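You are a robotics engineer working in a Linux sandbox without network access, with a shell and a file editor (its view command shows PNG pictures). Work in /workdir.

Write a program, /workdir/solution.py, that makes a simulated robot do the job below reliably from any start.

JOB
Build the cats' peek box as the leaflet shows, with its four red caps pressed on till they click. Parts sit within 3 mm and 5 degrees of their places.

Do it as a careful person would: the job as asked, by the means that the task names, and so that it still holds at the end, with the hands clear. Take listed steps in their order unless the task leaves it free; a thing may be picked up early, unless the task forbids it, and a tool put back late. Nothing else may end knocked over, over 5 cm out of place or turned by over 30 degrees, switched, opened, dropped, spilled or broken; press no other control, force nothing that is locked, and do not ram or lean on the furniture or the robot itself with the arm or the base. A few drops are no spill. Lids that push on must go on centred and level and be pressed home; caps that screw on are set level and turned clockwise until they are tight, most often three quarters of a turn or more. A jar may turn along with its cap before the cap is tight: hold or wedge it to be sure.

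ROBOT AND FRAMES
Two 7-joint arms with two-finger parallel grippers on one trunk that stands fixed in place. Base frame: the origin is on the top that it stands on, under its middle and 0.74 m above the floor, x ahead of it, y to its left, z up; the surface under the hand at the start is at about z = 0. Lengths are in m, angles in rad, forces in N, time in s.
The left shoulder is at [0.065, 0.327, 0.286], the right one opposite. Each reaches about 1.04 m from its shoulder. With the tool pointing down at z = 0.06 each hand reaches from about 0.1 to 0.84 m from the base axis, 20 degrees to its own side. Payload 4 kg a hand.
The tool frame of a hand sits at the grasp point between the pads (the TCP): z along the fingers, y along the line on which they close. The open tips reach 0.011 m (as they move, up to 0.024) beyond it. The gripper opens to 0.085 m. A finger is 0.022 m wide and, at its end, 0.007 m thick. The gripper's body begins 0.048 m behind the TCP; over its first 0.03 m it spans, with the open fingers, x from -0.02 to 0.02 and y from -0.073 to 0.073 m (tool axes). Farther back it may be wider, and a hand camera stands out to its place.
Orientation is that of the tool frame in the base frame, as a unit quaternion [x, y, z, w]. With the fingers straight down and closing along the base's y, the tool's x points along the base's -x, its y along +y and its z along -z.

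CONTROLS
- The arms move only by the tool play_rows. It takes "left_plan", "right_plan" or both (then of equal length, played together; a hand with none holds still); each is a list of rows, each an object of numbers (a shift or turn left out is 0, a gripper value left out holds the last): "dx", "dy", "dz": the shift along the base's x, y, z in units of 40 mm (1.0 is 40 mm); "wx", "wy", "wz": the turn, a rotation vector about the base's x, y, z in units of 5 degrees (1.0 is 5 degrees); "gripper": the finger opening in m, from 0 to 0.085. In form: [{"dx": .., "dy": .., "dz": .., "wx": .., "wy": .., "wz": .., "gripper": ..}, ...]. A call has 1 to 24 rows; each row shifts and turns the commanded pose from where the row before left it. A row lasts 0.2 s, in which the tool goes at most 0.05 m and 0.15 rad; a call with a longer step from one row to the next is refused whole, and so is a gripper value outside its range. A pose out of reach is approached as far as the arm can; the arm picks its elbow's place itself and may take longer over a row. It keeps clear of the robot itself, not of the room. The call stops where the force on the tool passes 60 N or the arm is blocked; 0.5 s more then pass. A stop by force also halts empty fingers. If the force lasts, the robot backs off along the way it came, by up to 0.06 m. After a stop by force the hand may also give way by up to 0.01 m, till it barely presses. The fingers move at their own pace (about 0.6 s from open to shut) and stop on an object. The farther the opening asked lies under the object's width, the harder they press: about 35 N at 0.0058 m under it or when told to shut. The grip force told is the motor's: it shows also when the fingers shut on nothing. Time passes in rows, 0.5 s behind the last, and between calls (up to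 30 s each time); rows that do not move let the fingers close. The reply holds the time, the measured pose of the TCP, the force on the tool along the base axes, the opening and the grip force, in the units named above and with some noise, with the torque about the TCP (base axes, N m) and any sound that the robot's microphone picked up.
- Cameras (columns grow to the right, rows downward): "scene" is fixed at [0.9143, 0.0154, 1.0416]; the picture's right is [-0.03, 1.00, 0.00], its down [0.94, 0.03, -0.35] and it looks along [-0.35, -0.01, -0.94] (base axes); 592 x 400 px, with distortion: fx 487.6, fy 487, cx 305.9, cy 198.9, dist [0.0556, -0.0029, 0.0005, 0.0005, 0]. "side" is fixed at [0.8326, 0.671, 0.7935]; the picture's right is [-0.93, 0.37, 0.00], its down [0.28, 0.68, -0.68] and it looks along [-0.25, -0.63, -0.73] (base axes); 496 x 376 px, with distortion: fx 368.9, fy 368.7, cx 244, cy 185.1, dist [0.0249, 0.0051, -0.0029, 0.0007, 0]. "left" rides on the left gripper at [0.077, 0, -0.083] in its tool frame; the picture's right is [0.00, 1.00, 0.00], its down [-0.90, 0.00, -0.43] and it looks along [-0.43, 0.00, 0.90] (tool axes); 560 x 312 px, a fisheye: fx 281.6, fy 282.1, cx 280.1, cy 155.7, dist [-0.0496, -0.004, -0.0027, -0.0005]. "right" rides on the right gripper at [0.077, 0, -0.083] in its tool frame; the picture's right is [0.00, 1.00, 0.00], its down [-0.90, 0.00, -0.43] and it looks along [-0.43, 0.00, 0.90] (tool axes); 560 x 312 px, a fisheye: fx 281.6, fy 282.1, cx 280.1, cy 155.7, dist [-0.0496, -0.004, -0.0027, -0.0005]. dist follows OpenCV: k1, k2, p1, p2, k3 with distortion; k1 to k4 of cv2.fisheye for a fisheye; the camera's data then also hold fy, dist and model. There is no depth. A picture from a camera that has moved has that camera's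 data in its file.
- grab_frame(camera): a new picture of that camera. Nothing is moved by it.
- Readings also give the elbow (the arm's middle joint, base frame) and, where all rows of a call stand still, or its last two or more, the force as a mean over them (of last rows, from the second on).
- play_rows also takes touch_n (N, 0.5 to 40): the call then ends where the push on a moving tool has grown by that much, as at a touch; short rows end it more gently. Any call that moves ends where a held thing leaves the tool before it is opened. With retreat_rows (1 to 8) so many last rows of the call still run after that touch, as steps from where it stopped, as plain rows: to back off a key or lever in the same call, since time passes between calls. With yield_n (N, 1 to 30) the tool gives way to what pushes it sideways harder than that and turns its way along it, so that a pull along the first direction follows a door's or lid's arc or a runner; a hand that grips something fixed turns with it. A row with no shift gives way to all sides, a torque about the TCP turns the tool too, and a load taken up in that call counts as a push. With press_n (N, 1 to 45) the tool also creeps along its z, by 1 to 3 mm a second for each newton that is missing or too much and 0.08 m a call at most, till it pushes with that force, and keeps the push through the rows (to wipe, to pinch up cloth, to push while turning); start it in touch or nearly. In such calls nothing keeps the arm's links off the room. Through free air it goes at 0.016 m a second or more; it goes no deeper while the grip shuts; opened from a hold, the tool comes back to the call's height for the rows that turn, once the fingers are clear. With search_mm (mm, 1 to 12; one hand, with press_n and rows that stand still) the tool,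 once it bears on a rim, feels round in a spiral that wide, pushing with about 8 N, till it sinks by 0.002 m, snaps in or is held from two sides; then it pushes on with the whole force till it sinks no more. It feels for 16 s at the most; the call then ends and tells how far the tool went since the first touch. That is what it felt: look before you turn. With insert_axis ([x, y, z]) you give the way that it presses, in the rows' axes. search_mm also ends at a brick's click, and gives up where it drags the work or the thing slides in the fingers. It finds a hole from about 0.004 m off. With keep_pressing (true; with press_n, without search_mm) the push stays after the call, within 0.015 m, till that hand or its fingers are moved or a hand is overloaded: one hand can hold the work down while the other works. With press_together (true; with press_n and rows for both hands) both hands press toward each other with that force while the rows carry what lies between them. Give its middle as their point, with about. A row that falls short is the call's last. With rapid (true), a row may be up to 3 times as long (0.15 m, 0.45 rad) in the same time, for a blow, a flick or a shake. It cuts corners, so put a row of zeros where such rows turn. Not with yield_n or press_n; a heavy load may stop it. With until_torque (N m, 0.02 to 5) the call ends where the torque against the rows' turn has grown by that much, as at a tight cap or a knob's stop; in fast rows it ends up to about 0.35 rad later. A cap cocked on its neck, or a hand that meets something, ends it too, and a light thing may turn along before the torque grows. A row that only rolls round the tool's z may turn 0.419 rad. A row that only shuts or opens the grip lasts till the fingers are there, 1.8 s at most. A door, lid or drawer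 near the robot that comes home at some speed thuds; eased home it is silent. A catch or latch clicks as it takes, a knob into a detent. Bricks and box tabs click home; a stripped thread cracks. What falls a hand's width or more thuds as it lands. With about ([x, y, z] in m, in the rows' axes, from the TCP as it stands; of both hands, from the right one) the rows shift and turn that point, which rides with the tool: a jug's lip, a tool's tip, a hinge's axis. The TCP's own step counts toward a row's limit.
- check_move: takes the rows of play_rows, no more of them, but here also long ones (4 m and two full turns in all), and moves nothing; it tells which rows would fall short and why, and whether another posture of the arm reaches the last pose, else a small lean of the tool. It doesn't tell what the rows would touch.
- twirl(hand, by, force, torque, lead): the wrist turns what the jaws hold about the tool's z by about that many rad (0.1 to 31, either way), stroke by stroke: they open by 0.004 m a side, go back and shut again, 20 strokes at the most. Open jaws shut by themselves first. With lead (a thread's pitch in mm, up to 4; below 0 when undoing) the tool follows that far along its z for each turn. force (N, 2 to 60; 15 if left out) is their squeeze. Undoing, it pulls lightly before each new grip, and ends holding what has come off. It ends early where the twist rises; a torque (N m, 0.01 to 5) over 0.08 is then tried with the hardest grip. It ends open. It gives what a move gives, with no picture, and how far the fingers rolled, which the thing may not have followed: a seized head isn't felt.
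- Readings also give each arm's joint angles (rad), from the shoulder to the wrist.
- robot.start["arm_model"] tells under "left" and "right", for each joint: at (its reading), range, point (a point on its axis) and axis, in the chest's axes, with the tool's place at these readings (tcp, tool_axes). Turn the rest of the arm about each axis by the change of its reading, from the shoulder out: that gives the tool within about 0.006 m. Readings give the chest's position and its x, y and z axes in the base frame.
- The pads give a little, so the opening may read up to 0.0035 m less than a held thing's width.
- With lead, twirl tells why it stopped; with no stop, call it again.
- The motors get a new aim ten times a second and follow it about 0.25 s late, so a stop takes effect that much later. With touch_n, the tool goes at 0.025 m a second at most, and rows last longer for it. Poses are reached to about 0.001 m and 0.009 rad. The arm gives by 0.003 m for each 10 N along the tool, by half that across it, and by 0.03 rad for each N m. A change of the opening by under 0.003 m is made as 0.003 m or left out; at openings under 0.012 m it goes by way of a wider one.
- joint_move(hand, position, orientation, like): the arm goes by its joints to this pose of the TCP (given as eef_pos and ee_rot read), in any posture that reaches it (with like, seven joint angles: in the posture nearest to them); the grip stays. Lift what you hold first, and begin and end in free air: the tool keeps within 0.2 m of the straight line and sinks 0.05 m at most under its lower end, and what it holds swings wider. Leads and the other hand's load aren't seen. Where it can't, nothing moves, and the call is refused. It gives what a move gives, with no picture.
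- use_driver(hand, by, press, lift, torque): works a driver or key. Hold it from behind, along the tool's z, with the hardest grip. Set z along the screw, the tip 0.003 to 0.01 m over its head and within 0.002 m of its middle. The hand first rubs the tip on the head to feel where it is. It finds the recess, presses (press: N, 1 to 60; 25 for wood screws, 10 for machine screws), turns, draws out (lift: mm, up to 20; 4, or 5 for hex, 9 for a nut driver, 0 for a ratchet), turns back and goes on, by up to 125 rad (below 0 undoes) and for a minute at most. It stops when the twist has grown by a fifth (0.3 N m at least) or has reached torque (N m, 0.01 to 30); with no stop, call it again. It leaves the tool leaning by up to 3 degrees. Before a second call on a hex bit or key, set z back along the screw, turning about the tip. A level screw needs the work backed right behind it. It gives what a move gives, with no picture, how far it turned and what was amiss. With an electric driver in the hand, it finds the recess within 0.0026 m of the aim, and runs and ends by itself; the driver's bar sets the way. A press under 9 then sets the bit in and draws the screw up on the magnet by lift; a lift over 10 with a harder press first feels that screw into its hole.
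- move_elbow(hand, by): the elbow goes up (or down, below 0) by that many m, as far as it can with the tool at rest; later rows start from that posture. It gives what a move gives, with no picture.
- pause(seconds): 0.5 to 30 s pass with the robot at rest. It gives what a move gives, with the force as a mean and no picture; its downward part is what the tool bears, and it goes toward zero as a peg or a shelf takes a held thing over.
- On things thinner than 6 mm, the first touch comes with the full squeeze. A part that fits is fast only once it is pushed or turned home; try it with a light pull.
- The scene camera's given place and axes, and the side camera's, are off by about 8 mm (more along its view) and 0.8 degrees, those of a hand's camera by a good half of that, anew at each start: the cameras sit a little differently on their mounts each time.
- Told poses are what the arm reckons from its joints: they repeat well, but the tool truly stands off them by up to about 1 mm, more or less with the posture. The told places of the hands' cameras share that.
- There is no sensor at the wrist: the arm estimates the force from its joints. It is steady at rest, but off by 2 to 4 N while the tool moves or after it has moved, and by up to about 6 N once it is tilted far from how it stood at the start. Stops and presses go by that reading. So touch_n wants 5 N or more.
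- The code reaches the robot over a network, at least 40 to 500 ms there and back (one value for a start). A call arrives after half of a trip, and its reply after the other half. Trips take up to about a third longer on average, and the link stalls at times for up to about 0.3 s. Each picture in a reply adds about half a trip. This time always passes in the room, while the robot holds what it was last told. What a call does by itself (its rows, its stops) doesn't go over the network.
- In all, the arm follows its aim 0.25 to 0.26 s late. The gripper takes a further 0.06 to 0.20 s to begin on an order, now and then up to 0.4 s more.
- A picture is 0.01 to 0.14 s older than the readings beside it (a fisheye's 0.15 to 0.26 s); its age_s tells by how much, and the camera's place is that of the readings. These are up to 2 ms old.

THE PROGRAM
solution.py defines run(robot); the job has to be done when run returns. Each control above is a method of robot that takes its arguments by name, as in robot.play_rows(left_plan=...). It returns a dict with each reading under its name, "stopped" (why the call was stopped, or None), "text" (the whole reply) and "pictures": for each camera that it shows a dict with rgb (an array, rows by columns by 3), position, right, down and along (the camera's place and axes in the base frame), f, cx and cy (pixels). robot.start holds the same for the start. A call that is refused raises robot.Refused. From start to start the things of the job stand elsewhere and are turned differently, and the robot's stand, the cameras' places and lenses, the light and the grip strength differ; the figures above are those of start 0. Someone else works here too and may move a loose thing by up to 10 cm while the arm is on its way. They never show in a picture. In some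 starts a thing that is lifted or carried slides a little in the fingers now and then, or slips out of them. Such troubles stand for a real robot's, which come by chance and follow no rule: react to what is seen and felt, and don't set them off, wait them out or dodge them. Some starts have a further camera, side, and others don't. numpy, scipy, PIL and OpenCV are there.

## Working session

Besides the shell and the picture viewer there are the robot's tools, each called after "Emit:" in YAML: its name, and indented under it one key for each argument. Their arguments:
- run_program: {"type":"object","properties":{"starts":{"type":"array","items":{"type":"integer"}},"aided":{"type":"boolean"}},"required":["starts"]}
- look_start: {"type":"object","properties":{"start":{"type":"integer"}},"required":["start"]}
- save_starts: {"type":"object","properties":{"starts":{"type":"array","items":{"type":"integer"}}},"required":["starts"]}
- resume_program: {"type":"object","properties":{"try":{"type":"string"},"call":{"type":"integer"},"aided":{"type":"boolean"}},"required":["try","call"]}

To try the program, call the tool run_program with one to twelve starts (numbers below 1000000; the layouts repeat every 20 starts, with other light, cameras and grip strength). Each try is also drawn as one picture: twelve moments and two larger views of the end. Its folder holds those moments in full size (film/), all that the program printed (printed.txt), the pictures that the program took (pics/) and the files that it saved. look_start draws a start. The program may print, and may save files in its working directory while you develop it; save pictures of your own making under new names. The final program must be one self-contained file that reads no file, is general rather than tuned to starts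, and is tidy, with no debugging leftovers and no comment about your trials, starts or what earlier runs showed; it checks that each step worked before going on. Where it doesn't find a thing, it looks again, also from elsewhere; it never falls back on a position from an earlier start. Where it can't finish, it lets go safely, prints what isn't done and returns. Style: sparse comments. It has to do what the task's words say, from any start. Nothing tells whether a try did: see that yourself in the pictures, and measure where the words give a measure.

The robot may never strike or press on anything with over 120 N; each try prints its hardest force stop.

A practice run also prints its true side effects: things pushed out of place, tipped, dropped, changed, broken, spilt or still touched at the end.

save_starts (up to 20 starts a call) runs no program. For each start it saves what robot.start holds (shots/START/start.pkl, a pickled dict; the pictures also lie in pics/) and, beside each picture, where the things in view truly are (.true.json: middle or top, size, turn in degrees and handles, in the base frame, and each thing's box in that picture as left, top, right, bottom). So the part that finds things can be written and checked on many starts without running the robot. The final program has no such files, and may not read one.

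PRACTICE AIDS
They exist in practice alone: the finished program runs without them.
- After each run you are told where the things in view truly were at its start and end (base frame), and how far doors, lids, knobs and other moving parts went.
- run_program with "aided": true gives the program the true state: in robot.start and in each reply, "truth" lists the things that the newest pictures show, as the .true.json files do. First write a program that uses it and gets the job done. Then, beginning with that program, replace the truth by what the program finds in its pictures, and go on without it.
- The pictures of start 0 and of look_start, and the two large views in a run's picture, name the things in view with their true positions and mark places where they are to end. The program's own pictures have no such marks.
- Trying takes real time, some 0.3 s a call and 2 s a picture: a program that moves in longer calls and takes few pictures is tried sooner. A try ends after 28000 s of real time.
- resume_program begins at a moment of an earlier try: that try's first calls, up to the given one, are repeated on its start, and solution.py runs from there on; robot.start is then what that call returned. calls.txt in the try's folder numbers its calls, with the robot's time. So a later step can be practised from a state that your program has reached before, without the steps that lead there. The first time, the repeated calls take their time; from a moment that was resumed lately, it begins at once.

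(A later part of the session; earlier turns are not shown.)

```bash
cd /workdir && cat src/e_arm.py src/f_room.py
```

```text
# ---------------------------------------------------------------- arms

UPPER_ARM, FOREARM, WRIST_TO_TCP = 0.4208, 0.3143, 0.3096
WIDE_OPEN = 0.085
ROW_KEYS = ('dx', 'dy', 'dz', 'wx', 'wy', 'wz')
ROW_UNITS = np.repeat([0.04, math.radians(5)], 3)


class Setback(Exception):
    """A step did not go as planned."""


class Lost(Setback):
    """A part is not where it was."""

    def __init__(self, shape, near):
        super().__init__(f'lost a {shape.name}')
        self.shape, self.near = shape, near


def tip_reach(width):
    return math.sqrt(0.0575 ** 2 - (width / 2 - 0.0055) ** 2) - 0.0335


def gripper(width):
    """The hand as boxes in its tool frame: the two pads first, the camera and the wrist last."""
    h, t = width / 2 / MM, tip_reach(width) / MM
    links = [(-11, 11, h, h + 7.5, t - 37.5, t), (-19.5, 19.5, h, h + 15, t - 52, t - 37.5),
             (-14, 14, h + 15, h + 31, t - 60, t - 44), (-19.5, 19.5, min(h, 12), max(h + 31, 62), -95, t - 52)]
    return Boxes.spans(*[(x0, x1, s * y0, s * y1, z0, z1) for x0, x1, y0, y1, z0, z1 in links for s in (-1, 1)],
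                       (-20, 20, -30, 30, -95, -48), (-62, 38, -43, 43, -150, -80), (30, 98, -16, 16, -125, -79),
                       (-47, 76, -50, 50, -180, -125), (-47, 47, -47, 47, -330, -180))


def glide(A, B, count, long_way=False):
    """Poses on the straight line from A to B, leaning and turning evenly."""
    (lean0, yaw0), (lean1, yaw1) = lean_and_yaw(A[:3, :3]), lean_and_yaw(B[:3, :3])
    by = wrapped(yaw1 - yaw0)
    by -= math.copysign(2 * math.pi, by) * long_way
    f = (np.arange(count)[:, None] + 1) / count
    poses = np.tile(np.eye(4), (count, 1, 1))
    poses[:, :3, 3] = A[:3, 3] + f * (B[:3, 3] - A[:3, 3])
    poses[:, :3, :3] = rot(lean0 + f * (lean1 - lean0)) @ rot((yaw0 + f * by) * EZ) @ DOWN
    return poses


def wrapped(angle):
    return (angle + math.pi) % (2 * math.pi) - math.pi


def as_rows(start, poses):
    return [dict(zip(ROW_KEYS, map(float, offset(B, A) / ROW_UNITS))) for A, B in zip([start, *poses], poses)]


def paced(start, poses, step=0.04, spin=0.14):
    """The same path in steps that one row each can take."""
    rows = []
    for A, B in zip([start, *poses], poses):
        d = offset(B, A)
        count = max(1, math.ceil(max(np.linalg.norm(d[:3]) / step, np.linalg.norm(d[3:]) / spin) - 1e-6))
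        rows += [nudged(A, d * (k + 1) / count) for k in range(count)]
    return rows


def backed(tools, by):
    return shifted(tools, -by * tools[..., :3, 2])


def leaning(tools):
    return np.arccos(np.clip(-tools[..., 2, 2], -1, 1))


class Arm:
    def __init__(self, room, side):
        self.room, self.side, self.outward = room, side, 1 if side == 'left' else -1
        start = room.robot.start
        model = start['arm_model'][side]
        chest = pose(start['chest position'], np.transpose(start['chest axes']))
        self.shoulder = apply(chest, np.array([[*model['point'][0][:2], model['point'][1][2]]]))[0]
        self.first_sign = np.sign(model['axis'][0][2])
        self.last_sign = np.sign(np.dot(model['axis'][6], model['tool_axes'][2]))
        self.mount, self.held, self.grip = Mount(), None, 0.0
        self.aim = self.at()
        self.camera = inv(self.aim) @ View(start['pictures'][side]).told

    def read(self, name):
        return self.room.readings[f'{self.side}_{name}']

    def at(self):
        return pose(self.read('eef_pos'), Rotation.from_quat(self.read('ee_rot')).as_matrix())

    def width(self):
        return float(np.clip(self.read('grip_width'), 0, WIDE_OPEN))

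    def holds(self, width):
        return self.read('grip_force') > 5 and abs(self.width() - width) < 0.0035

    def posture(self, poses):
        """With the elbow up: the wrist's distance from the shoulder, its bend and its roll."""
        z = poses[..., :3, 2]
        line = poses[..., :3, 3] - WRIST_TO_TCP * z - self.shoulder
        far = np.linalg.norm(line, axis=-1, keepdims=True)
        along = (UPPER_ARM ** 2 - FOREARM ** 2 + far ** 2) / (2 * far)
        up = unit(EZ - line * line[..., 2:] / far ** 2)
        forearm = unit(line * (1 - along / far) - up * np.sqrt(np.maximum(UPPER_ARM ** 2 - along ** 2, 0)))
        hinge = np.cross(z, forearm)
        roll = np.arctan2((hinge * poses[..., :3, 0]).sum(-1), (hinge * poses[..., :3, 1]).sum(-1))
        return far[..., 0], np.arccos(np.clip((forearm * z).sum(-1), -1, 1)), roll

    def strain(self, poses):
        """0 for easy poses, more near the joints' ends, infinite out of reach."""
        far, bend, roll = self.posture(poses)
        cost = (np.maximum(far - 0.67, 0) * 15 + np.maximum(bend - 1.7, 0) * 3 + np.maximum(0.5 - bend, 0) * 3
                + np.maximum(abs(roll) - 2.4, 0) * 2)
        return np.where((far < 0.72) & (far > 0.27) & (bend < 1.96) & (bend > 0.15) & (abs(roll) < 2.9), cost, np.inf)

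    def long_way(self, goal):
        """Whether the wrist has to turn the long way round to get to a pose."""
        roll = np.unwrap(self.posture(np.array([self.aim, *glide(self.aim, goal, 12)]))[2])
        now = self.read('joint angles')[6] * self.last_sign
        return abs(now + wrapped(roll[0] - now) + roll[-1] - roll[0]) > math.pi

    def play(self, poses, grip=None, rest=0, **options):
        """Plays one row to each pose and then rests; gives why the arm stopped, if it did."""
        rows = as_rows(self.aim, poses) + [{} for _ in range(rest)]
        if grip is not None:
            rows[0]['gripper'] = float(np.clip(grip, 0, WIDE_OPEN))
        for i in range(0, len(rows), 24):
            stopped = self.room.call('play_rows', **{f'{self.side}_plan': rows[i:i + 24]}, **options)['stopped']
            if stopped or self.held and not self.holds(self.grip):
                break
        self.aim = poses[-1] if len(poses) else self.aim
        shift, angle = apart(self.aim, self.at())
        if stopped or shift > 1.2 * MM or angle > 0.6:
            self.aim = self.at()
        return stopped

    def slide(self, goal, step=0.03, **options):
        return self.play(paced(self.aim, [goal], step), **options)

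    def set_grip(self, width):
        self.play([], width, rest=1)

    def reaches(self, poses):
        every = math.ceil(len(poses) / 24)
        rows = as_rows(self.aim, list(poses)[::-every][::-1])
        return 'fall short' not in self.room.robot.check_move(**{f'{self.side}_plan': rows})['text']

    def repose(self, T):
        """Goes to a pose by the joints, ending in the usual elbow-up posture."""
        _, bend, roll = self.posture(T)
        line = T[:3, 3] - WRIST_TO_TCP * T[:3, 2] - self.shoulder
        like = [self.first_sign * math.atan2(line[1], line[0]), 0.6, 0, 1.5, 0, bend, self.last_sign * roll]
        self.room.call('joint_move', hand=self.side, position=T[:3, 3].tolist(), like=list(map(float, like)),
                       orientation=Rotation.from_matrix(T[:3, :3]).as_quat().tolist())
        self.aim = self.at()


# ---------------------------------------------------------------- moving about and looking

CLEARANCE = 0.015
OVER_ALL_PARTS = 0.1
LOOKS = np.array([turn(EZ, yaw) @ DOWN @ turn(EY, lean) for yaw in range(0, 360, 30) for lean in (15, 0, -15, -30)])
DETOURS = np.array(list(itertools.product(np.arange(0.36, 0.7, 0.055), np.arange(-0.42, 0.5, 0.07))))


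def surroundings(mat):
    """The table, the leaflet that leans behind the mat, and what stands past the table's right end."""
    foot = mat[0, 3] - 0.18
    leaflet = Boxes.spans((-200, 0, -330, 330, -20, 340)).at(pose((foot, 0, 0), turn(EY, -35)))
    beyond = Boxes.spans((-100, 1100, -1200, -625, 0, 180)).at(pose((0, mat[1, 3], 0)))
    return Boxes.join([Boxes.spans((-200, 1100, -1200, 1200, -50, 0)), leaflet, beyond])


class Room:
    """The robot, with what it knows of the things around it."""

    def __init__(self, robot):
        self.robot, self.readings = robot, robot.start
        self.arms = [Arm(self, 'left'), Arm(self, 'right')]
        self.things, self.floor = [], None
        self.limits = surroundings(flat(0.55, 0, 0))

    def call(self, name, **arguments):
        try:
            self.readings = getattr(self.robot, name)(**arguments)
        except self.robot.Refused as refusal:
            raise Setback(f'a move was refused: {refusal}') from None
        return self.readings

    def other(self, arm):
        return self.arms[arm is self.arms[0]]

    def tools(self):
        return {arm.side: arm.at() for arm in self.arms}

    def standing(self, *without):
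        return [t for t in self.things if t not in without and not isinstance(t.parent, str)]

    def loose(self, shape):
        return [t for t in self.things if t.shape is shape and t.parent is not self.floor]

    def built(self):
        return [t for t in self.things if self.floor in t.chain()]

    def obstacles(self, *without):
        return Boxes.join([self.limits] + [t.shape.hull.at(t.at()) for t in self.standing(*without)])

    def bulk(self, arm, width=None):
        """A hand and what it holds, in the tool frame."""
        hand = gripper(arm.width() if width is None else width)
        return Boxes.join([hand, arm.held.shape.hull.at(arm.held.local)]) if arm.held else hand

    def crowded(self, arm, poses):
        """Whether the other arm, as it stands, is too near to each pose."""
        other = self.other(arm)
        there = other.at()
        wrists = backed(poses, WRIST_TO_TCP)[..., 1, 3] - backed(there, WRIST_TO_TCP)[1, 3]
        return ((wrists * arm.outward < 0.2) | ((poses[..., 1, 3] - there[1, 3]) * arm.outward < 0.06)
                | (self.bulk(arm).at(poses).gap(self.bulk(other).at(there), 0.05) < 0.045))

    def routes(self, arm, goal, opening):
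        """Ways to a pose over all that stands between, best first; a load is kept low and off the box."""
        start, load = arm.aim, arm.held
        relief = Relief(self.obstacles(), CLEARANCE)
        dots = Boxes.join([self.bulk(arm), self.bulk(arm, opening).pick(slice(6))]).dotted(0.025)
        long_way = arm.long_way(goal)
        spin = apart(glide(start, goal, 8, long_way)[0], start)[1] * 8
        direct = np.linalg.norm(goal[:2, 3] - start[:2, 3])
        extra = np.linalg.norm(DETOURS - start[:2, 3], axis=1) + np.linalg.norm(DETOURS - goal[:2, 3], axis=1) - direct
        found = []
        for via in [(start[:2, 3] + goal[:2, 3]) / 2, *DETOURS[extra < (0.25 if load else -1)]]:
            corners = np.array([start[:2, 3], via, goal[:2, 3]])
            marks = np.r_[0, np.cumsum(np.linalg.norm(np.diff(corners, axis=0), axis=1) + 1e-9)]
            count = math.ceil(max(marks[-1] / 0.024, spin / 7.5, 1))
            poses = np.array([start, *glide(start, goal, count, long_way)])
            for axis in (0, 1):
                poses[:, axis, 3] = np.interp(np.linspace(0, marks[-1], count + 1), marks, corners[:, axis])
            points = apply(poses, dots)
            ground = np.maximum(relief.at(points), 0 if load else OVER_ALL_PARTS)
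            needed = poses[:, 2, 3] + (ground + CLEARANCE - points[..., 2]).max(1)
            needed = ndimage.maximum_filter1d(needed, 3, mode='nearest')
            if not load:
                needed = np.maximum(needed, poses[:, 2, 3])
            steps = abs(np.arange(count + 1) - np.arange(count + 1)[:, None])
            needed[[0, -1]] = np.maximum(needed[[0, -1]], poses[[0, -1], 2, 3])
            poses[:, 2, 3] = (needed - 0.02 * steps).max(1)
            cost = 100 * (arm.posture(poses)[0] > 0.722).mean() + marks[-1]
            if load:
                centres = apply(poses, apply(load.local, load.shape.middle[None]))[:, 0]
                over_box = (abs(apply(inv(self.floor.at()), centres)[:, :2]) < FLOOR.hi[:2] + 0.01).all(1)
                risk = 12 * centres[:, 2] + 4 * over_box + 30 * np.maximum(centres[:, 0] - 0.66, 0)
                cost += risk.mean() * max(marks[-1], spin / 400)
            found.append((cost, [poses[0], *poses, poses[-1], goal]))
        return [path for _, path in sorted(found, key=lambda route: route[0])]

    def travel(self, arm, goal, opening=None, meeting=False):
        """Takes a hand to a pose in free air; the other one makes way unless the two are to meet."""
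        other = self.other(arm)
        path = self.routes(arm, goal, opening)[0]
        if not meeting and not other.held and self.crowded(arm, np.array(path)).any():
            self.park(other)
        if not arm.reaches(path):
            high = shifted(goal, max(0, 0.25 - goal[2, 3]) * EZ)
            self.check(arm, arm.slide(shifted(arm.aim, max(0, 0.25 - arm.aim[2, 3]) * EZ)))
            arm.repose(high if np.isfinite(arm.strain(high)) else path[-2])
            path = self.routes(arm, goal, opening)[0]
        self.check(arm, arm.play(paced(arm.aim, path), opening, rest=2))
        shift, angle = apart(arm.at(), goal)
        if shift > 0.008 or angle > 3:
            raise Setback(f'the {arm.side} hand fell short of its goal')

    def check(self, arm, stopped=None):
        """Raises a setback where the hand has lost its load or was stopped."""
        if arm.held and not arm.holds(arm.grip):
            part, arm.held = arm.held, None
            self.things.remove(part)
            raise Lost(part.shape, part.centre(self.tools()))
        if stopped:
            raise Setback(stopped)

    def park(self, arm):
        rest = tool_pose((0.42, arm.outward * 0.52, 0.28), arm.outward * 60)
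        if apart(arm.aim, rest)[0] > 0.01:
            self.travel(arm, rest, meeting=True)

    def snap(self, arm):
        view = View(self.robot.grab_frame(camera=arm.side)['pictures'][arm.side], arm.side, arm.mount)
        view.tools = {**self.tools(), arm.side: view.told @ inv(arm.camera)}
        view.robot_boxes = Boxes.join(gripper(a.width()).pick(slice(9 if a is arm else None)).at(view.tools[a.side])
                                      for a in self.arms).grown(MM)
        return view

    def viewpoints(self, arm, thing, distance, taken):
        """Poses for a hand's camera to look at a thing from, and how poor each one is."""
        other, T = self.other(arm), thing.at(self.tools())
        target = thing.centre(self.tools())
        R = np.repeat(LOOKS, 3, 0)
        far = np.tile([1, 1.25, 1.55], len(LOOKS))
        rays = R @ arm.camera[:3, 2]
        eyes = target - rays * distance * far[:, None]
        tools = np.array([pose(eye - r @ arm.camera[:3, 3], r) for eye, r in zip(eyes, R)])
        roll = arm.posture(tools)[2] - arm.posture(arm.aim)[2]
        cost = (arm.strain(tools) + 2.5 * (far - 1) + leaning(tools) + 0.15 * abs(roll)
                + np.linalg.norm(tools[:, :3, 3] - arm.aim[:3, 3], axis=1))
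        faces = 1 / (thing.shape.hi - thing.shape.lo)
        cost += 2 * (1 - abs(rays @ T[:3, :3]) @ faces / np.linalg.norm(faces))
        for view in taken:
            cost += 3 * np.exp((rays @ unit(target - view.eye()[:3, 3]) - 1) * 5)
        blockers = [t.shape.core.at(t.at(self.tools())) for t in self.things if t is not thing]
        blockers = Boxes.join([self.limits, *blockers] + [gripper(other.width()).at(other.at())] * bool(other.held))
        cost += 4 * np.mean([blockers.hides(spot, eyes, 0) for spot in apply(T, thing.shape.filling[:8])], 0)
        hands = gripper(arm.width()).at(tools)
        unfit = (hands.gap(self.obstacles()) < 0.025) | (hands.corners()[..., 2].min((1, 2)) < OVER_ALL_PARTS + 0.005)
        if other.held:
            unfit |= self.crowded(arm, tools)
        return tools, np.where(unfit, np.inf, cost + 0.4 * self.crowded(arm, tools))

    def look_at(self, thing, distance, taken=(), arms=None):
        """A new picture of a thing, from a side that the views taken so far lack."""
        options = [(arm, *self.viewpoints(arm, thing, distance, taken)) for arm in arms or self.arms if not arm.held]
        arm, tools, cost = min(options, key=lambda option: option[2].min())
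        if not np.isfinite(cost.min()):
            raise Setback(f'there is no view of the {thing.shape.name}')
        self.travel(arm, tools[cost.argmin()])
        return self.snap(arm)

    def look_round(self, thing, distance, count, arms=None):
        views = []
        for _ in range(count):
            views.append(self.look_at(thing, distance, views, arms))
        return views
```

```bash
cd /workdir && cat src/g_find.py src/h_plan.py
```

```text
# ---------------------------------------------------------------- finding the parts

CREDIBLE, SURE = 0.54, 0.7
DISTRICTS = [(0.06, -0.45), (0.05, -0.22), (0.08, 0.02), (0.02, 0.28), (-0.08, -0.38), (0.06, 0.48)]
MOUNTING = sigma(5, 5, 5, 0.6, 0.6, 0.6)


def find_mat(views):
    """The pose of the mat, as the best match of a blue oblong, or None."""
    cell, best, found = 0.005, 0.15, None
    grid = np.stack(np.meshgrid(np.arange(-0.4, 0.4, cell), np.arange(-0.8, 0.8, cell), indexing='ij'), -1)
    grid = np.dstack([grid, np.full(grid.shape[:2], MAT_TOP)])
    size = np.round(BOARD.hi[1::-1] / cell).astype(int) * 2 + 1
    tints = [view.tint('blue') * view.open_sight() for view in views]
    for yaw in range(-20, 21):
        spots = apply(flat(0.52, 0, 0, yaw), grid)
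        cells = [view.cells(view.project(spots)) for view in views]
        blue = (sum(tint[at] for tint, at in zip(tints, cells))
                / (sum(view.open_sight()[at] for view, at in zip(views, cells)) + 0.1))
        inner, outer = (cv2.boxFilter(blue, -1, tuple(size + rim), normalize=False) for rim in (0, 10))
        score = (3 * inner - 2 * outer) / size.prod()
        if score.max() > best:
            best, found = score.max(), flat(*spots.reshape(-1, 3)[score.argmax(), :2], 0, yaw)
    return found


def lead(views, thing, scene):
    """By how much the pictures favour a thing's pose over its lookalikes."""
    merits = [merit(views, Thing(thing.shape, T), scene) for T in lookalikes(thing.shape, thing.local)]
    return merits[0] - max(merits[1:], default=-100)


def marker(spot):
    return Thing(CAP, pose((spot[0], spot[1], 0.025)))


class Lookout(Room):
    """Finds the parts, and keeps track of them."""

    def survey(self):
        for arm in self.arms:
            arm.slide(shifted(arm.aim, max(0, 0.34 - arm.aim[2, 3]) * EZ))
            arm.repose(tool_pose((0.47, arm.outward * 0.4, 0.34), arm.outward * 60))
        scene = View(self.robot.grab_frame(camera='scene')['pictures']['scene'])
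        self.board = Thing(BOARD, self.locate_mat([scene]))
        self.limits = surroundings(self.board.local)
        views = self.calibrate()
        for spot in self.districts()[:4]:
            views += self.look_round(marker(spot), 0.31, 3)
        self.board.local = self.locate_mat(views)
        fit(views, [self.board], {self.board: sigma(10, 10, 0.1, 0.05, 0.05, 1)}, self.things, (6, 5, 4, 3, 2, 1.5, 1))
        self.things.append(self.board)
        self.limits = surroundings(self.board.local)
        for shape, (x, y), reach in [(LID, (-0.065, -0.28), (0.15, 0.15)), *[(s, (0, 0.28), (0.2, 0.15)) for s in PANELS],
                                     (POST, (0.04, -0.2), (0.18, 0.4)), (CAP, (0.04, 0), (0.18, 0.5))]:
            for thing in self.candidates(views, shape, apply(self.board.local, np.array([[x, y, 0]]))[0], reach):
                if self.missing(shape) and self.has_room(thing):
                    self.things.append(thing)
            if shape is LONG_DIVIDER:
                self.adjust(views)
        for shape in SEATS:
            self.hunt(shape)

    def locate_mat(self, views):
        for spots in ((), (0.25, -0.25), (0.0,)):
            views += [view for y in spots for view in self.look_round(marker((0.55, y)), 0.36, 2)]
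            found = find_mat(views)
            if found is not None:
                return found
        raise Setback('the mat is not to be seen')

    def calibrate(self):
        """Finds the floor, and from it how the hands' cameras truly sit."""
        centre = self.board.centre()
        for distance in (0.25, 0.3):
            views = [view for arm in self.arms for view in self.look_round(marker(centre), distance, 4, [arm])]
            for T in search(views, FLOOR, centre, (0.15, 0.15), [self.board], count=3):
                self.floor = Thing(FLOOR, flat(T[0, 3], T[1, 3], MAT_TOP, math.degrees(math.atan2(T[1, 0], T[0, 0]))))
                for arm in self.arms:
                    arm.mount.local = np.eye(4)
                free = {self.floor: sigma(10, 10, 0.05, 0.02, 0.02, 3), **{arm.mount: MOUNTING for arm in self.arms}}
                fit(views, [self.floor], free, (), (12, 10, 8, 8, 6, 6, 4, 4, 3, 3, 2, 2, 1.5))
                self.things = [self.floor]
                self.adjust(views)
                if min(support([view], self.floor)[0] for view in views) > CREDIBLE:
                    return views
                for view in views:
                    view.local = np.eye(4)
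        raise Setback('the floor is not to be seen')

    def adjust(self, views):
        """Makes the cameras' mounts and the things agree best with all the views."""
        free = {arm.mount: MOUNTING for arm in self.arms}
        free.update({view: sigma(0.4, 0.4, 0.4, 0.06, 0.06, 0.06) for view in views})
        things = [t for t in self.things if t.shape is not BOARD]
        free.update({t: sigma(2, 2, 0.05 if t is self.floor else 1, 0.05, 0.05, 1) for t in things})
        fit(views, things, free, self.things, (2, 1.5, 1, 1, 0.8, 0.8))

    def districts(self):
        return list(apply(self.board.local, np.array([(x, y, 0) for x, y in DISTRICTS])))

    def missing(self, shape):
        return max(len(SEATS.get(shape, ())), 1) - sum(t.shape is shape for t in self.things)

    def has_room(self, thing):
        """Whether a thing would rest on something there, and not inside it."""
        others = Boxes.join([self.limits.pick([0])] + [t.shape.core.at(t.at()) for t in self.standing(thing)])
        inside = others.distance(apply(thing.local, thing.shape.filling)) < -MM
        return inside.mean() < 0.2 and thing.shape.hull.at(thing.local).gap(others) < 0.005

    def candidates(self, views, shape, centre, reach, tumbled=False, seeds=()):
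        """The poses of a shape near a spot that the views bear out, best first."""
        scene = self.standing()
        count = 3 + 2 * self.missing(shape)
        poses = [T for anyhow in {False, tumbled} for T in search(views, shape, centre, reach, scene, (), anyhow, count)]
        if shape is POST:
            poses += [T for T in (self.board.local @ seat(x, y, 11) for x, y in RACK)
                      if (abs(T[:2, 3] - centre[:2]) < reach).all()]
        things = [Thing(shape, T) for T in [*seeds, *poses]]
        things = [t for t in things if self.has_room(t) or t.local[2, 3] > 0]
        things = [t for t in things if refine(views, t, scene) > CREDIBLE and self.has_room(t)]
        return sorted(things, key=lambda t: -merit(views, t, scene))

    def inspect(self, thing, views):
        """Looks at a loose thing from near by till its pose is beyond doubt, adding to views; tells if it is there."""
        distance, searched = 0.17 + thing.shape.radius / 2, False
        for _ in range(7):
            near = [v for v in views if np.linalg.norm(v.eye()[:3, 3] - thing.centre()) < 1.6 * distance
                    and v.open_sight()[v.cells(v.project(thing.centre()))]]
            scene = self.standing(thing)
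            if len(near) >= 2:
                trial = Thing(thing.shape, thing.local)
                share = refine(near, trial, scene)
                if share < SURE and len(near) >= 3 and not searched:
                    self.things.remove(thing)
                    found = self.candidates(near, thing.shape, thing.centre(), (0.02, 0.02), True, [trial.local])
                    self.things.append(thing)
                    if not found:
                        return False
                    trial, share, searched = found[0], SURE, True
                if share > CREDIBLE:
                    thing.local = trial.local
                    if (share >= SURE or searched) and lead(near, thing, scene) > (15 if thing.shape is POST else 4):
                        return True
            views.append(self.look_at(thing, distance, near))
        return searched

    def hunt(self, shape, near=None):
        """Searches till all the parts of a shape are accounted for: round a spot first, and then all over."""
        for spot in [near] * 2 * (near is not None) + self.districts():
            if not self.missing(shape):
                return
            views = self.look_round(marker(spot), 0.26, 4)
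            for thing in self.candidates(views, shape, np.array(spot), (0.15, 0.15), True):
                if self.missing(shape) and self.has_room(thing):
                    self.things.append(thing)
                    if not self.inspect(thing, views):
                        self.things.remove(thing)


# ---------------------------------------------------------------- choosing grasps

HAND_OVER_COST = 3.0
STAND_OFF = 0.05


def pinches(shape):
    """Ways to pinch a part: spot, closing axis, way in, width, the tips' depth past the spot (mm), and drawback."""
    if shape is POST:
        for across, z, depth, pitch in itertools.product((EX, EY), (27, 41, 55), (4, 14), range(0, 360, 15)):
            yield (0, 0, z), across, turn(across, pitch) @ -EZ, 25.8, depth, (14 - depth) / 25 + (55 - z) / 200
    elif shape is CAP:
        for yaw, (z, depth), pitch in itertools.product(range(0, 180, 30), ((10, 7), (10, 3), (13, 4)), range(0, 360, 15)):
            across = turn(EZ, yaw) @ EX
            yield (0, 0, z), across, turn(across, pitch) @ -EZ, 23.8, depth, (z - depth - 3) / 8
    elif shape is LID:
        for yaw, pitch in itertools.product(range(0, 180, 30), range(-45, 46, 15)):
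            across = turn(EZ, yaw) @ EX
            yield (0, 0, 20), across, turn(across, pitch) @ -EZ, 21.6, 10 - abs(pitch) / 15, 0
    else:
        end, _, height = shape.hi / MM
        for x in np.arange(-8, 9) * 10:
            for (z, way), pitch in itertools.product(((height - 9, -EZ), (9, EZ)), range(-45, 46, 15)):
                if abs(x) < end - 9:
                    yield (x, 0, z), EY, turn(EY, pitch) @ way, 5, 9, abs(pitch) / 100
            for way, depth in itertools.product((EY, -EY), (1.8, 7)):
                if abs(x) < end - 9:
                    yield (x, 0, height / 2), EZ, way, height, depth, 0.5 - depth / 20
        for side, z, pitch in itertools.product((-1, 1), (10, height / 2, height - 10), range(-45, 46, 15)):
            yield (side * (end - 9), 0, z), EY, turn(EY, pitch) @ EX * -side, 5, 9, 0.3


@functools.cache
def grasps(shape):
    """Tool poses in a part's frame, the part's width between the pads, and each one's drawback."""
    rows = []
    for (spot, across, way, width, depth, cost), flip in itertools.product(pinches(shape), (1, -1)):
        G = pose(np.array(spot) * MM + way * (depth * MM - tip_reach(width * MM)),
                 np.column_stack([np.cross(flip * across, way), flip * across, way]))
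        if gripper(width * MM).pick(slice(2, None)).at(G).gap(shape.core) > 2 * MM:
            off_centre = apply(inv(G), shape.middle[None])[0, 0]
            rows.append((G, width * MM, cost + 5 * abs(off_centre + 0.02) * (shape in PANELS)))
    return [np.array(column) for column in zip(*rows)]


def tightness(gaps, least=0.4 * MM):
    return np.where(gaps > least, 0.5 * (1 - gaps / 0.012) ** 2, np.inf)


def hardship(arm, tools, widths, obstacles):
    """How awkward it is to bring the fingers to each of these poses; infinite where it can't be done."""
    _, first, back = np.unique(np.c_[tools.reshape(-1, 16), widths].round(4) + 0, True, True, axis=0)
    tools, widths = tools[first], widths[first]
    cost = sum(arm.strain(T) for T in (tools, backed(tools, STAND_OFF), shifted(tools, 0.09 * EZ))) / 3
    cost = np.where(leaning(tools) < 1.7, cost + 0.8 * leaning(tools) ** 2, np.inf)
    obstacles = obstacles.pick(np.linalg.norm(obstacles.poses[:, :3, 3] - tools[0, :3, 3], axis=1)
                               < 0.45 + np.linalg.norm(obstacles.half, axis=1))
    for width in np.unique(widths):
        for slack, by in ((0, 0), (0.012, 0), (0.012, 0.015), (0.012, 0.033), (0.012, STAND_OFF)):
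            which = np.flatnonzero(np.isfinite(cost) & (widths == width))
            if len(which):
                hand = gripper(width + slack)
                hand = hand.grown(0.003 * (np.arange(len(hand.half))[:, None] > 1))
                cost[which] += tightness(hand.at(backed(tools[which], by)).gap(obstacles, 0.012))
    return cost[back.ravel()]


class Plan:
    """Which hand takes a part and how; with a hand-over, which takes it from there and where."""

    def __init__(self, cost, part, seat, holds, meeting=None):
        self.cost, self.part, self.seat, self.holds, self.meeting = cost, part, seat, holds, meeting


class Planner(Lookout):
    def pick_costs(self, part):
        poses, widths, costs = grasps(part.shape)
        return {arm: costs + hardship(arm, part.local @ poses, widths, self.obstacles(part)) for arm in self.arms}

    def seat_costs(self, shape, seat):
        """For each hand and grasp, the cost of filling a seat, and the best way round for the part to sit."""
        poses, widths, _ = grasps(shape)
        seats, result = seat @ np.array(shape.alike), {}
        tools = (self.floor.at() @ seats)[:, None] @ poses
        for arm in self.arms:
            cost = hardship(arm, tools.reshape(-1, 4, 4), np.tile(widths, len(seats)), self.obstacles())
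            cost = cost.reshape(len(seats), -1)
            result[arm] = cost.min(0), seats[cost.argmin(0)]
        return result

    def plan(self, parts, seats):
        """The next move of the best pairing of parts and seats."""
        picks = [self.pick_costs(part) for part in parts]
        fills = [self.seat_costs(parts[0].shape, seat) for seat in seats]
        table = np.array([[min(min((pick[arm] + fill[arm][0]).min(),
                                   pick[arm].min() + fill[self.other(arm)][0].min() + HAND_OVER_COST + 1, 50)
                               for arm in self.arms) for fill in fills] for pick in picks])
        pairs = sorted(zip(*optimize.linear_sum_assignment(table)), key=lambda pair: table[pair])
        for i, j in pairs + sorted(np.ndindex(table.shape), key=lambda pair: table[pair]):
            best = None
            for arm in self.arms:
                cost = picks[i][arm] + fills[j][arm][0]
                g = cost.argmin()
                if cost[g] < (best.cost if best else np.inf):
                    best = Plan(cost[g], parts[i], fills[j][arm][1][g], [(arm, g)])
            for arm in self.arms:
                best = self.plan_hand_over(parts[i], arm, picks[i][arm], *fills[j][self.other(arm)], best)
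            if best:
                return best
        raise Setback(f'there is no way to take a {parts[0].shape.name}')

    def plan_hand_over(self, part, giver, pick, fill, seats, best):
        """A plan with a hand-over, if that beats the best one so far."""
        poses, widths, costs = grasps(part.shape)
        taker, fill, tried = self.other(giver), fill + costs, 0
        for g in np.argsort(pick):
            bound = (best.cost if best else 50) - HAND_OVER_COST - pick[g]
            takes = np.flatnonzero(fill < bound)
            if not len(takes) or tried > 8:
                break
            cost = fill[takes]
            for width in np.unique(widths[takes]):
                which = widths[takes] == width
                for mine, theirs, by, least in ((0, 0, 0, 0.5), (0.016, 0, 0, 0.5), (0, 0.016, 0, 3), (0, 0.016, 0.02, 3)):
                    hands = gripper(width + theirs).at(backed(poses[takes[which]], by))
                    cost[which] += tightness(hands.gap(gripper(widths[g] + mine).at(poses[g]), 0.012), least * MM) / 2
            for k in np.argsort(cost)[:3]:
                if cost[k] < bound:
                    tried += 1
                    strain, meeting = self.meeting(part, giver, g, takes[k])
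                    total = pick[g] + cost[k] + strain + HAND_OVER_COST
                    if total < (best.cost if best else np.inf):
                        best = Plan(total, part, seats[takes[k]], [(giver, g), (taker, takes[k])], meeting)
        return best

    def meeting(self, part, giver, first, second):
        """The cost of the best pose in the air for a part held by both hands, and that pose."""
        shape, (poses, widths, _) = part.shape, grasps(part.shape)
        wrists = backed(poses[[first, second]], WRIST_TO_TCP)[:, :3, 3]
        across = swing(unit(wrists[0] - wrists[1]), giver.outward * EY)
        turns = [turn(EZ, yaw) @ turn(EY, spin) @ across for yaw in (-25, 0, 25) for spin in range(0, 360, 20)]
        spots = [(x, y, 0) for x in (0.44, 0.51, 0.58) for y in np.arange(-0.24, 0.35, 0.08)]
        T = placed(shape, np.repeat(spots, len(turns), 0), np.tile(turns, (len(spots), 1, 1)))
        T = T[np.maximum(leaning(T @ poses[first]), leaning(T @ poses[second])) < 1.75]
        if not len(T):
            return np.inf, None
        hands = [gripper(widths[g] + 0.02).at(poses[g]) for g in (first, second)]
        points = apply(T, Boxes.join([shape.hull, *hands]).dotted(0.04))
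        T[:, 2, 3] += (Relief(self.obstacles(part), 0.03).at(points) + 0.03 - points[..., 2]).max(1)
        centres = middle(shape, T)
        over_box = (abs(apply(inv(self.floor.at()), centres)[:, :2]) < FLOOR.hi[:2] + 0.02).all(1)
        cost = 4 * centres[:, 2] + 0.4 * over_box + 0.5 * np.linalg.norm(centres - part.centre(), axis=1) - 0.6
        for arm, g in ((giver, first), (self.other(giver), second)):
            for by in (0, 0.09):
                cost += arm.strain(backed(T @ poses[g], by)) / 2 + 0.05 * leaning(T @ poses[g]) ** 2
        return max(cost.min(), 0), T[cost.argmin()]
```

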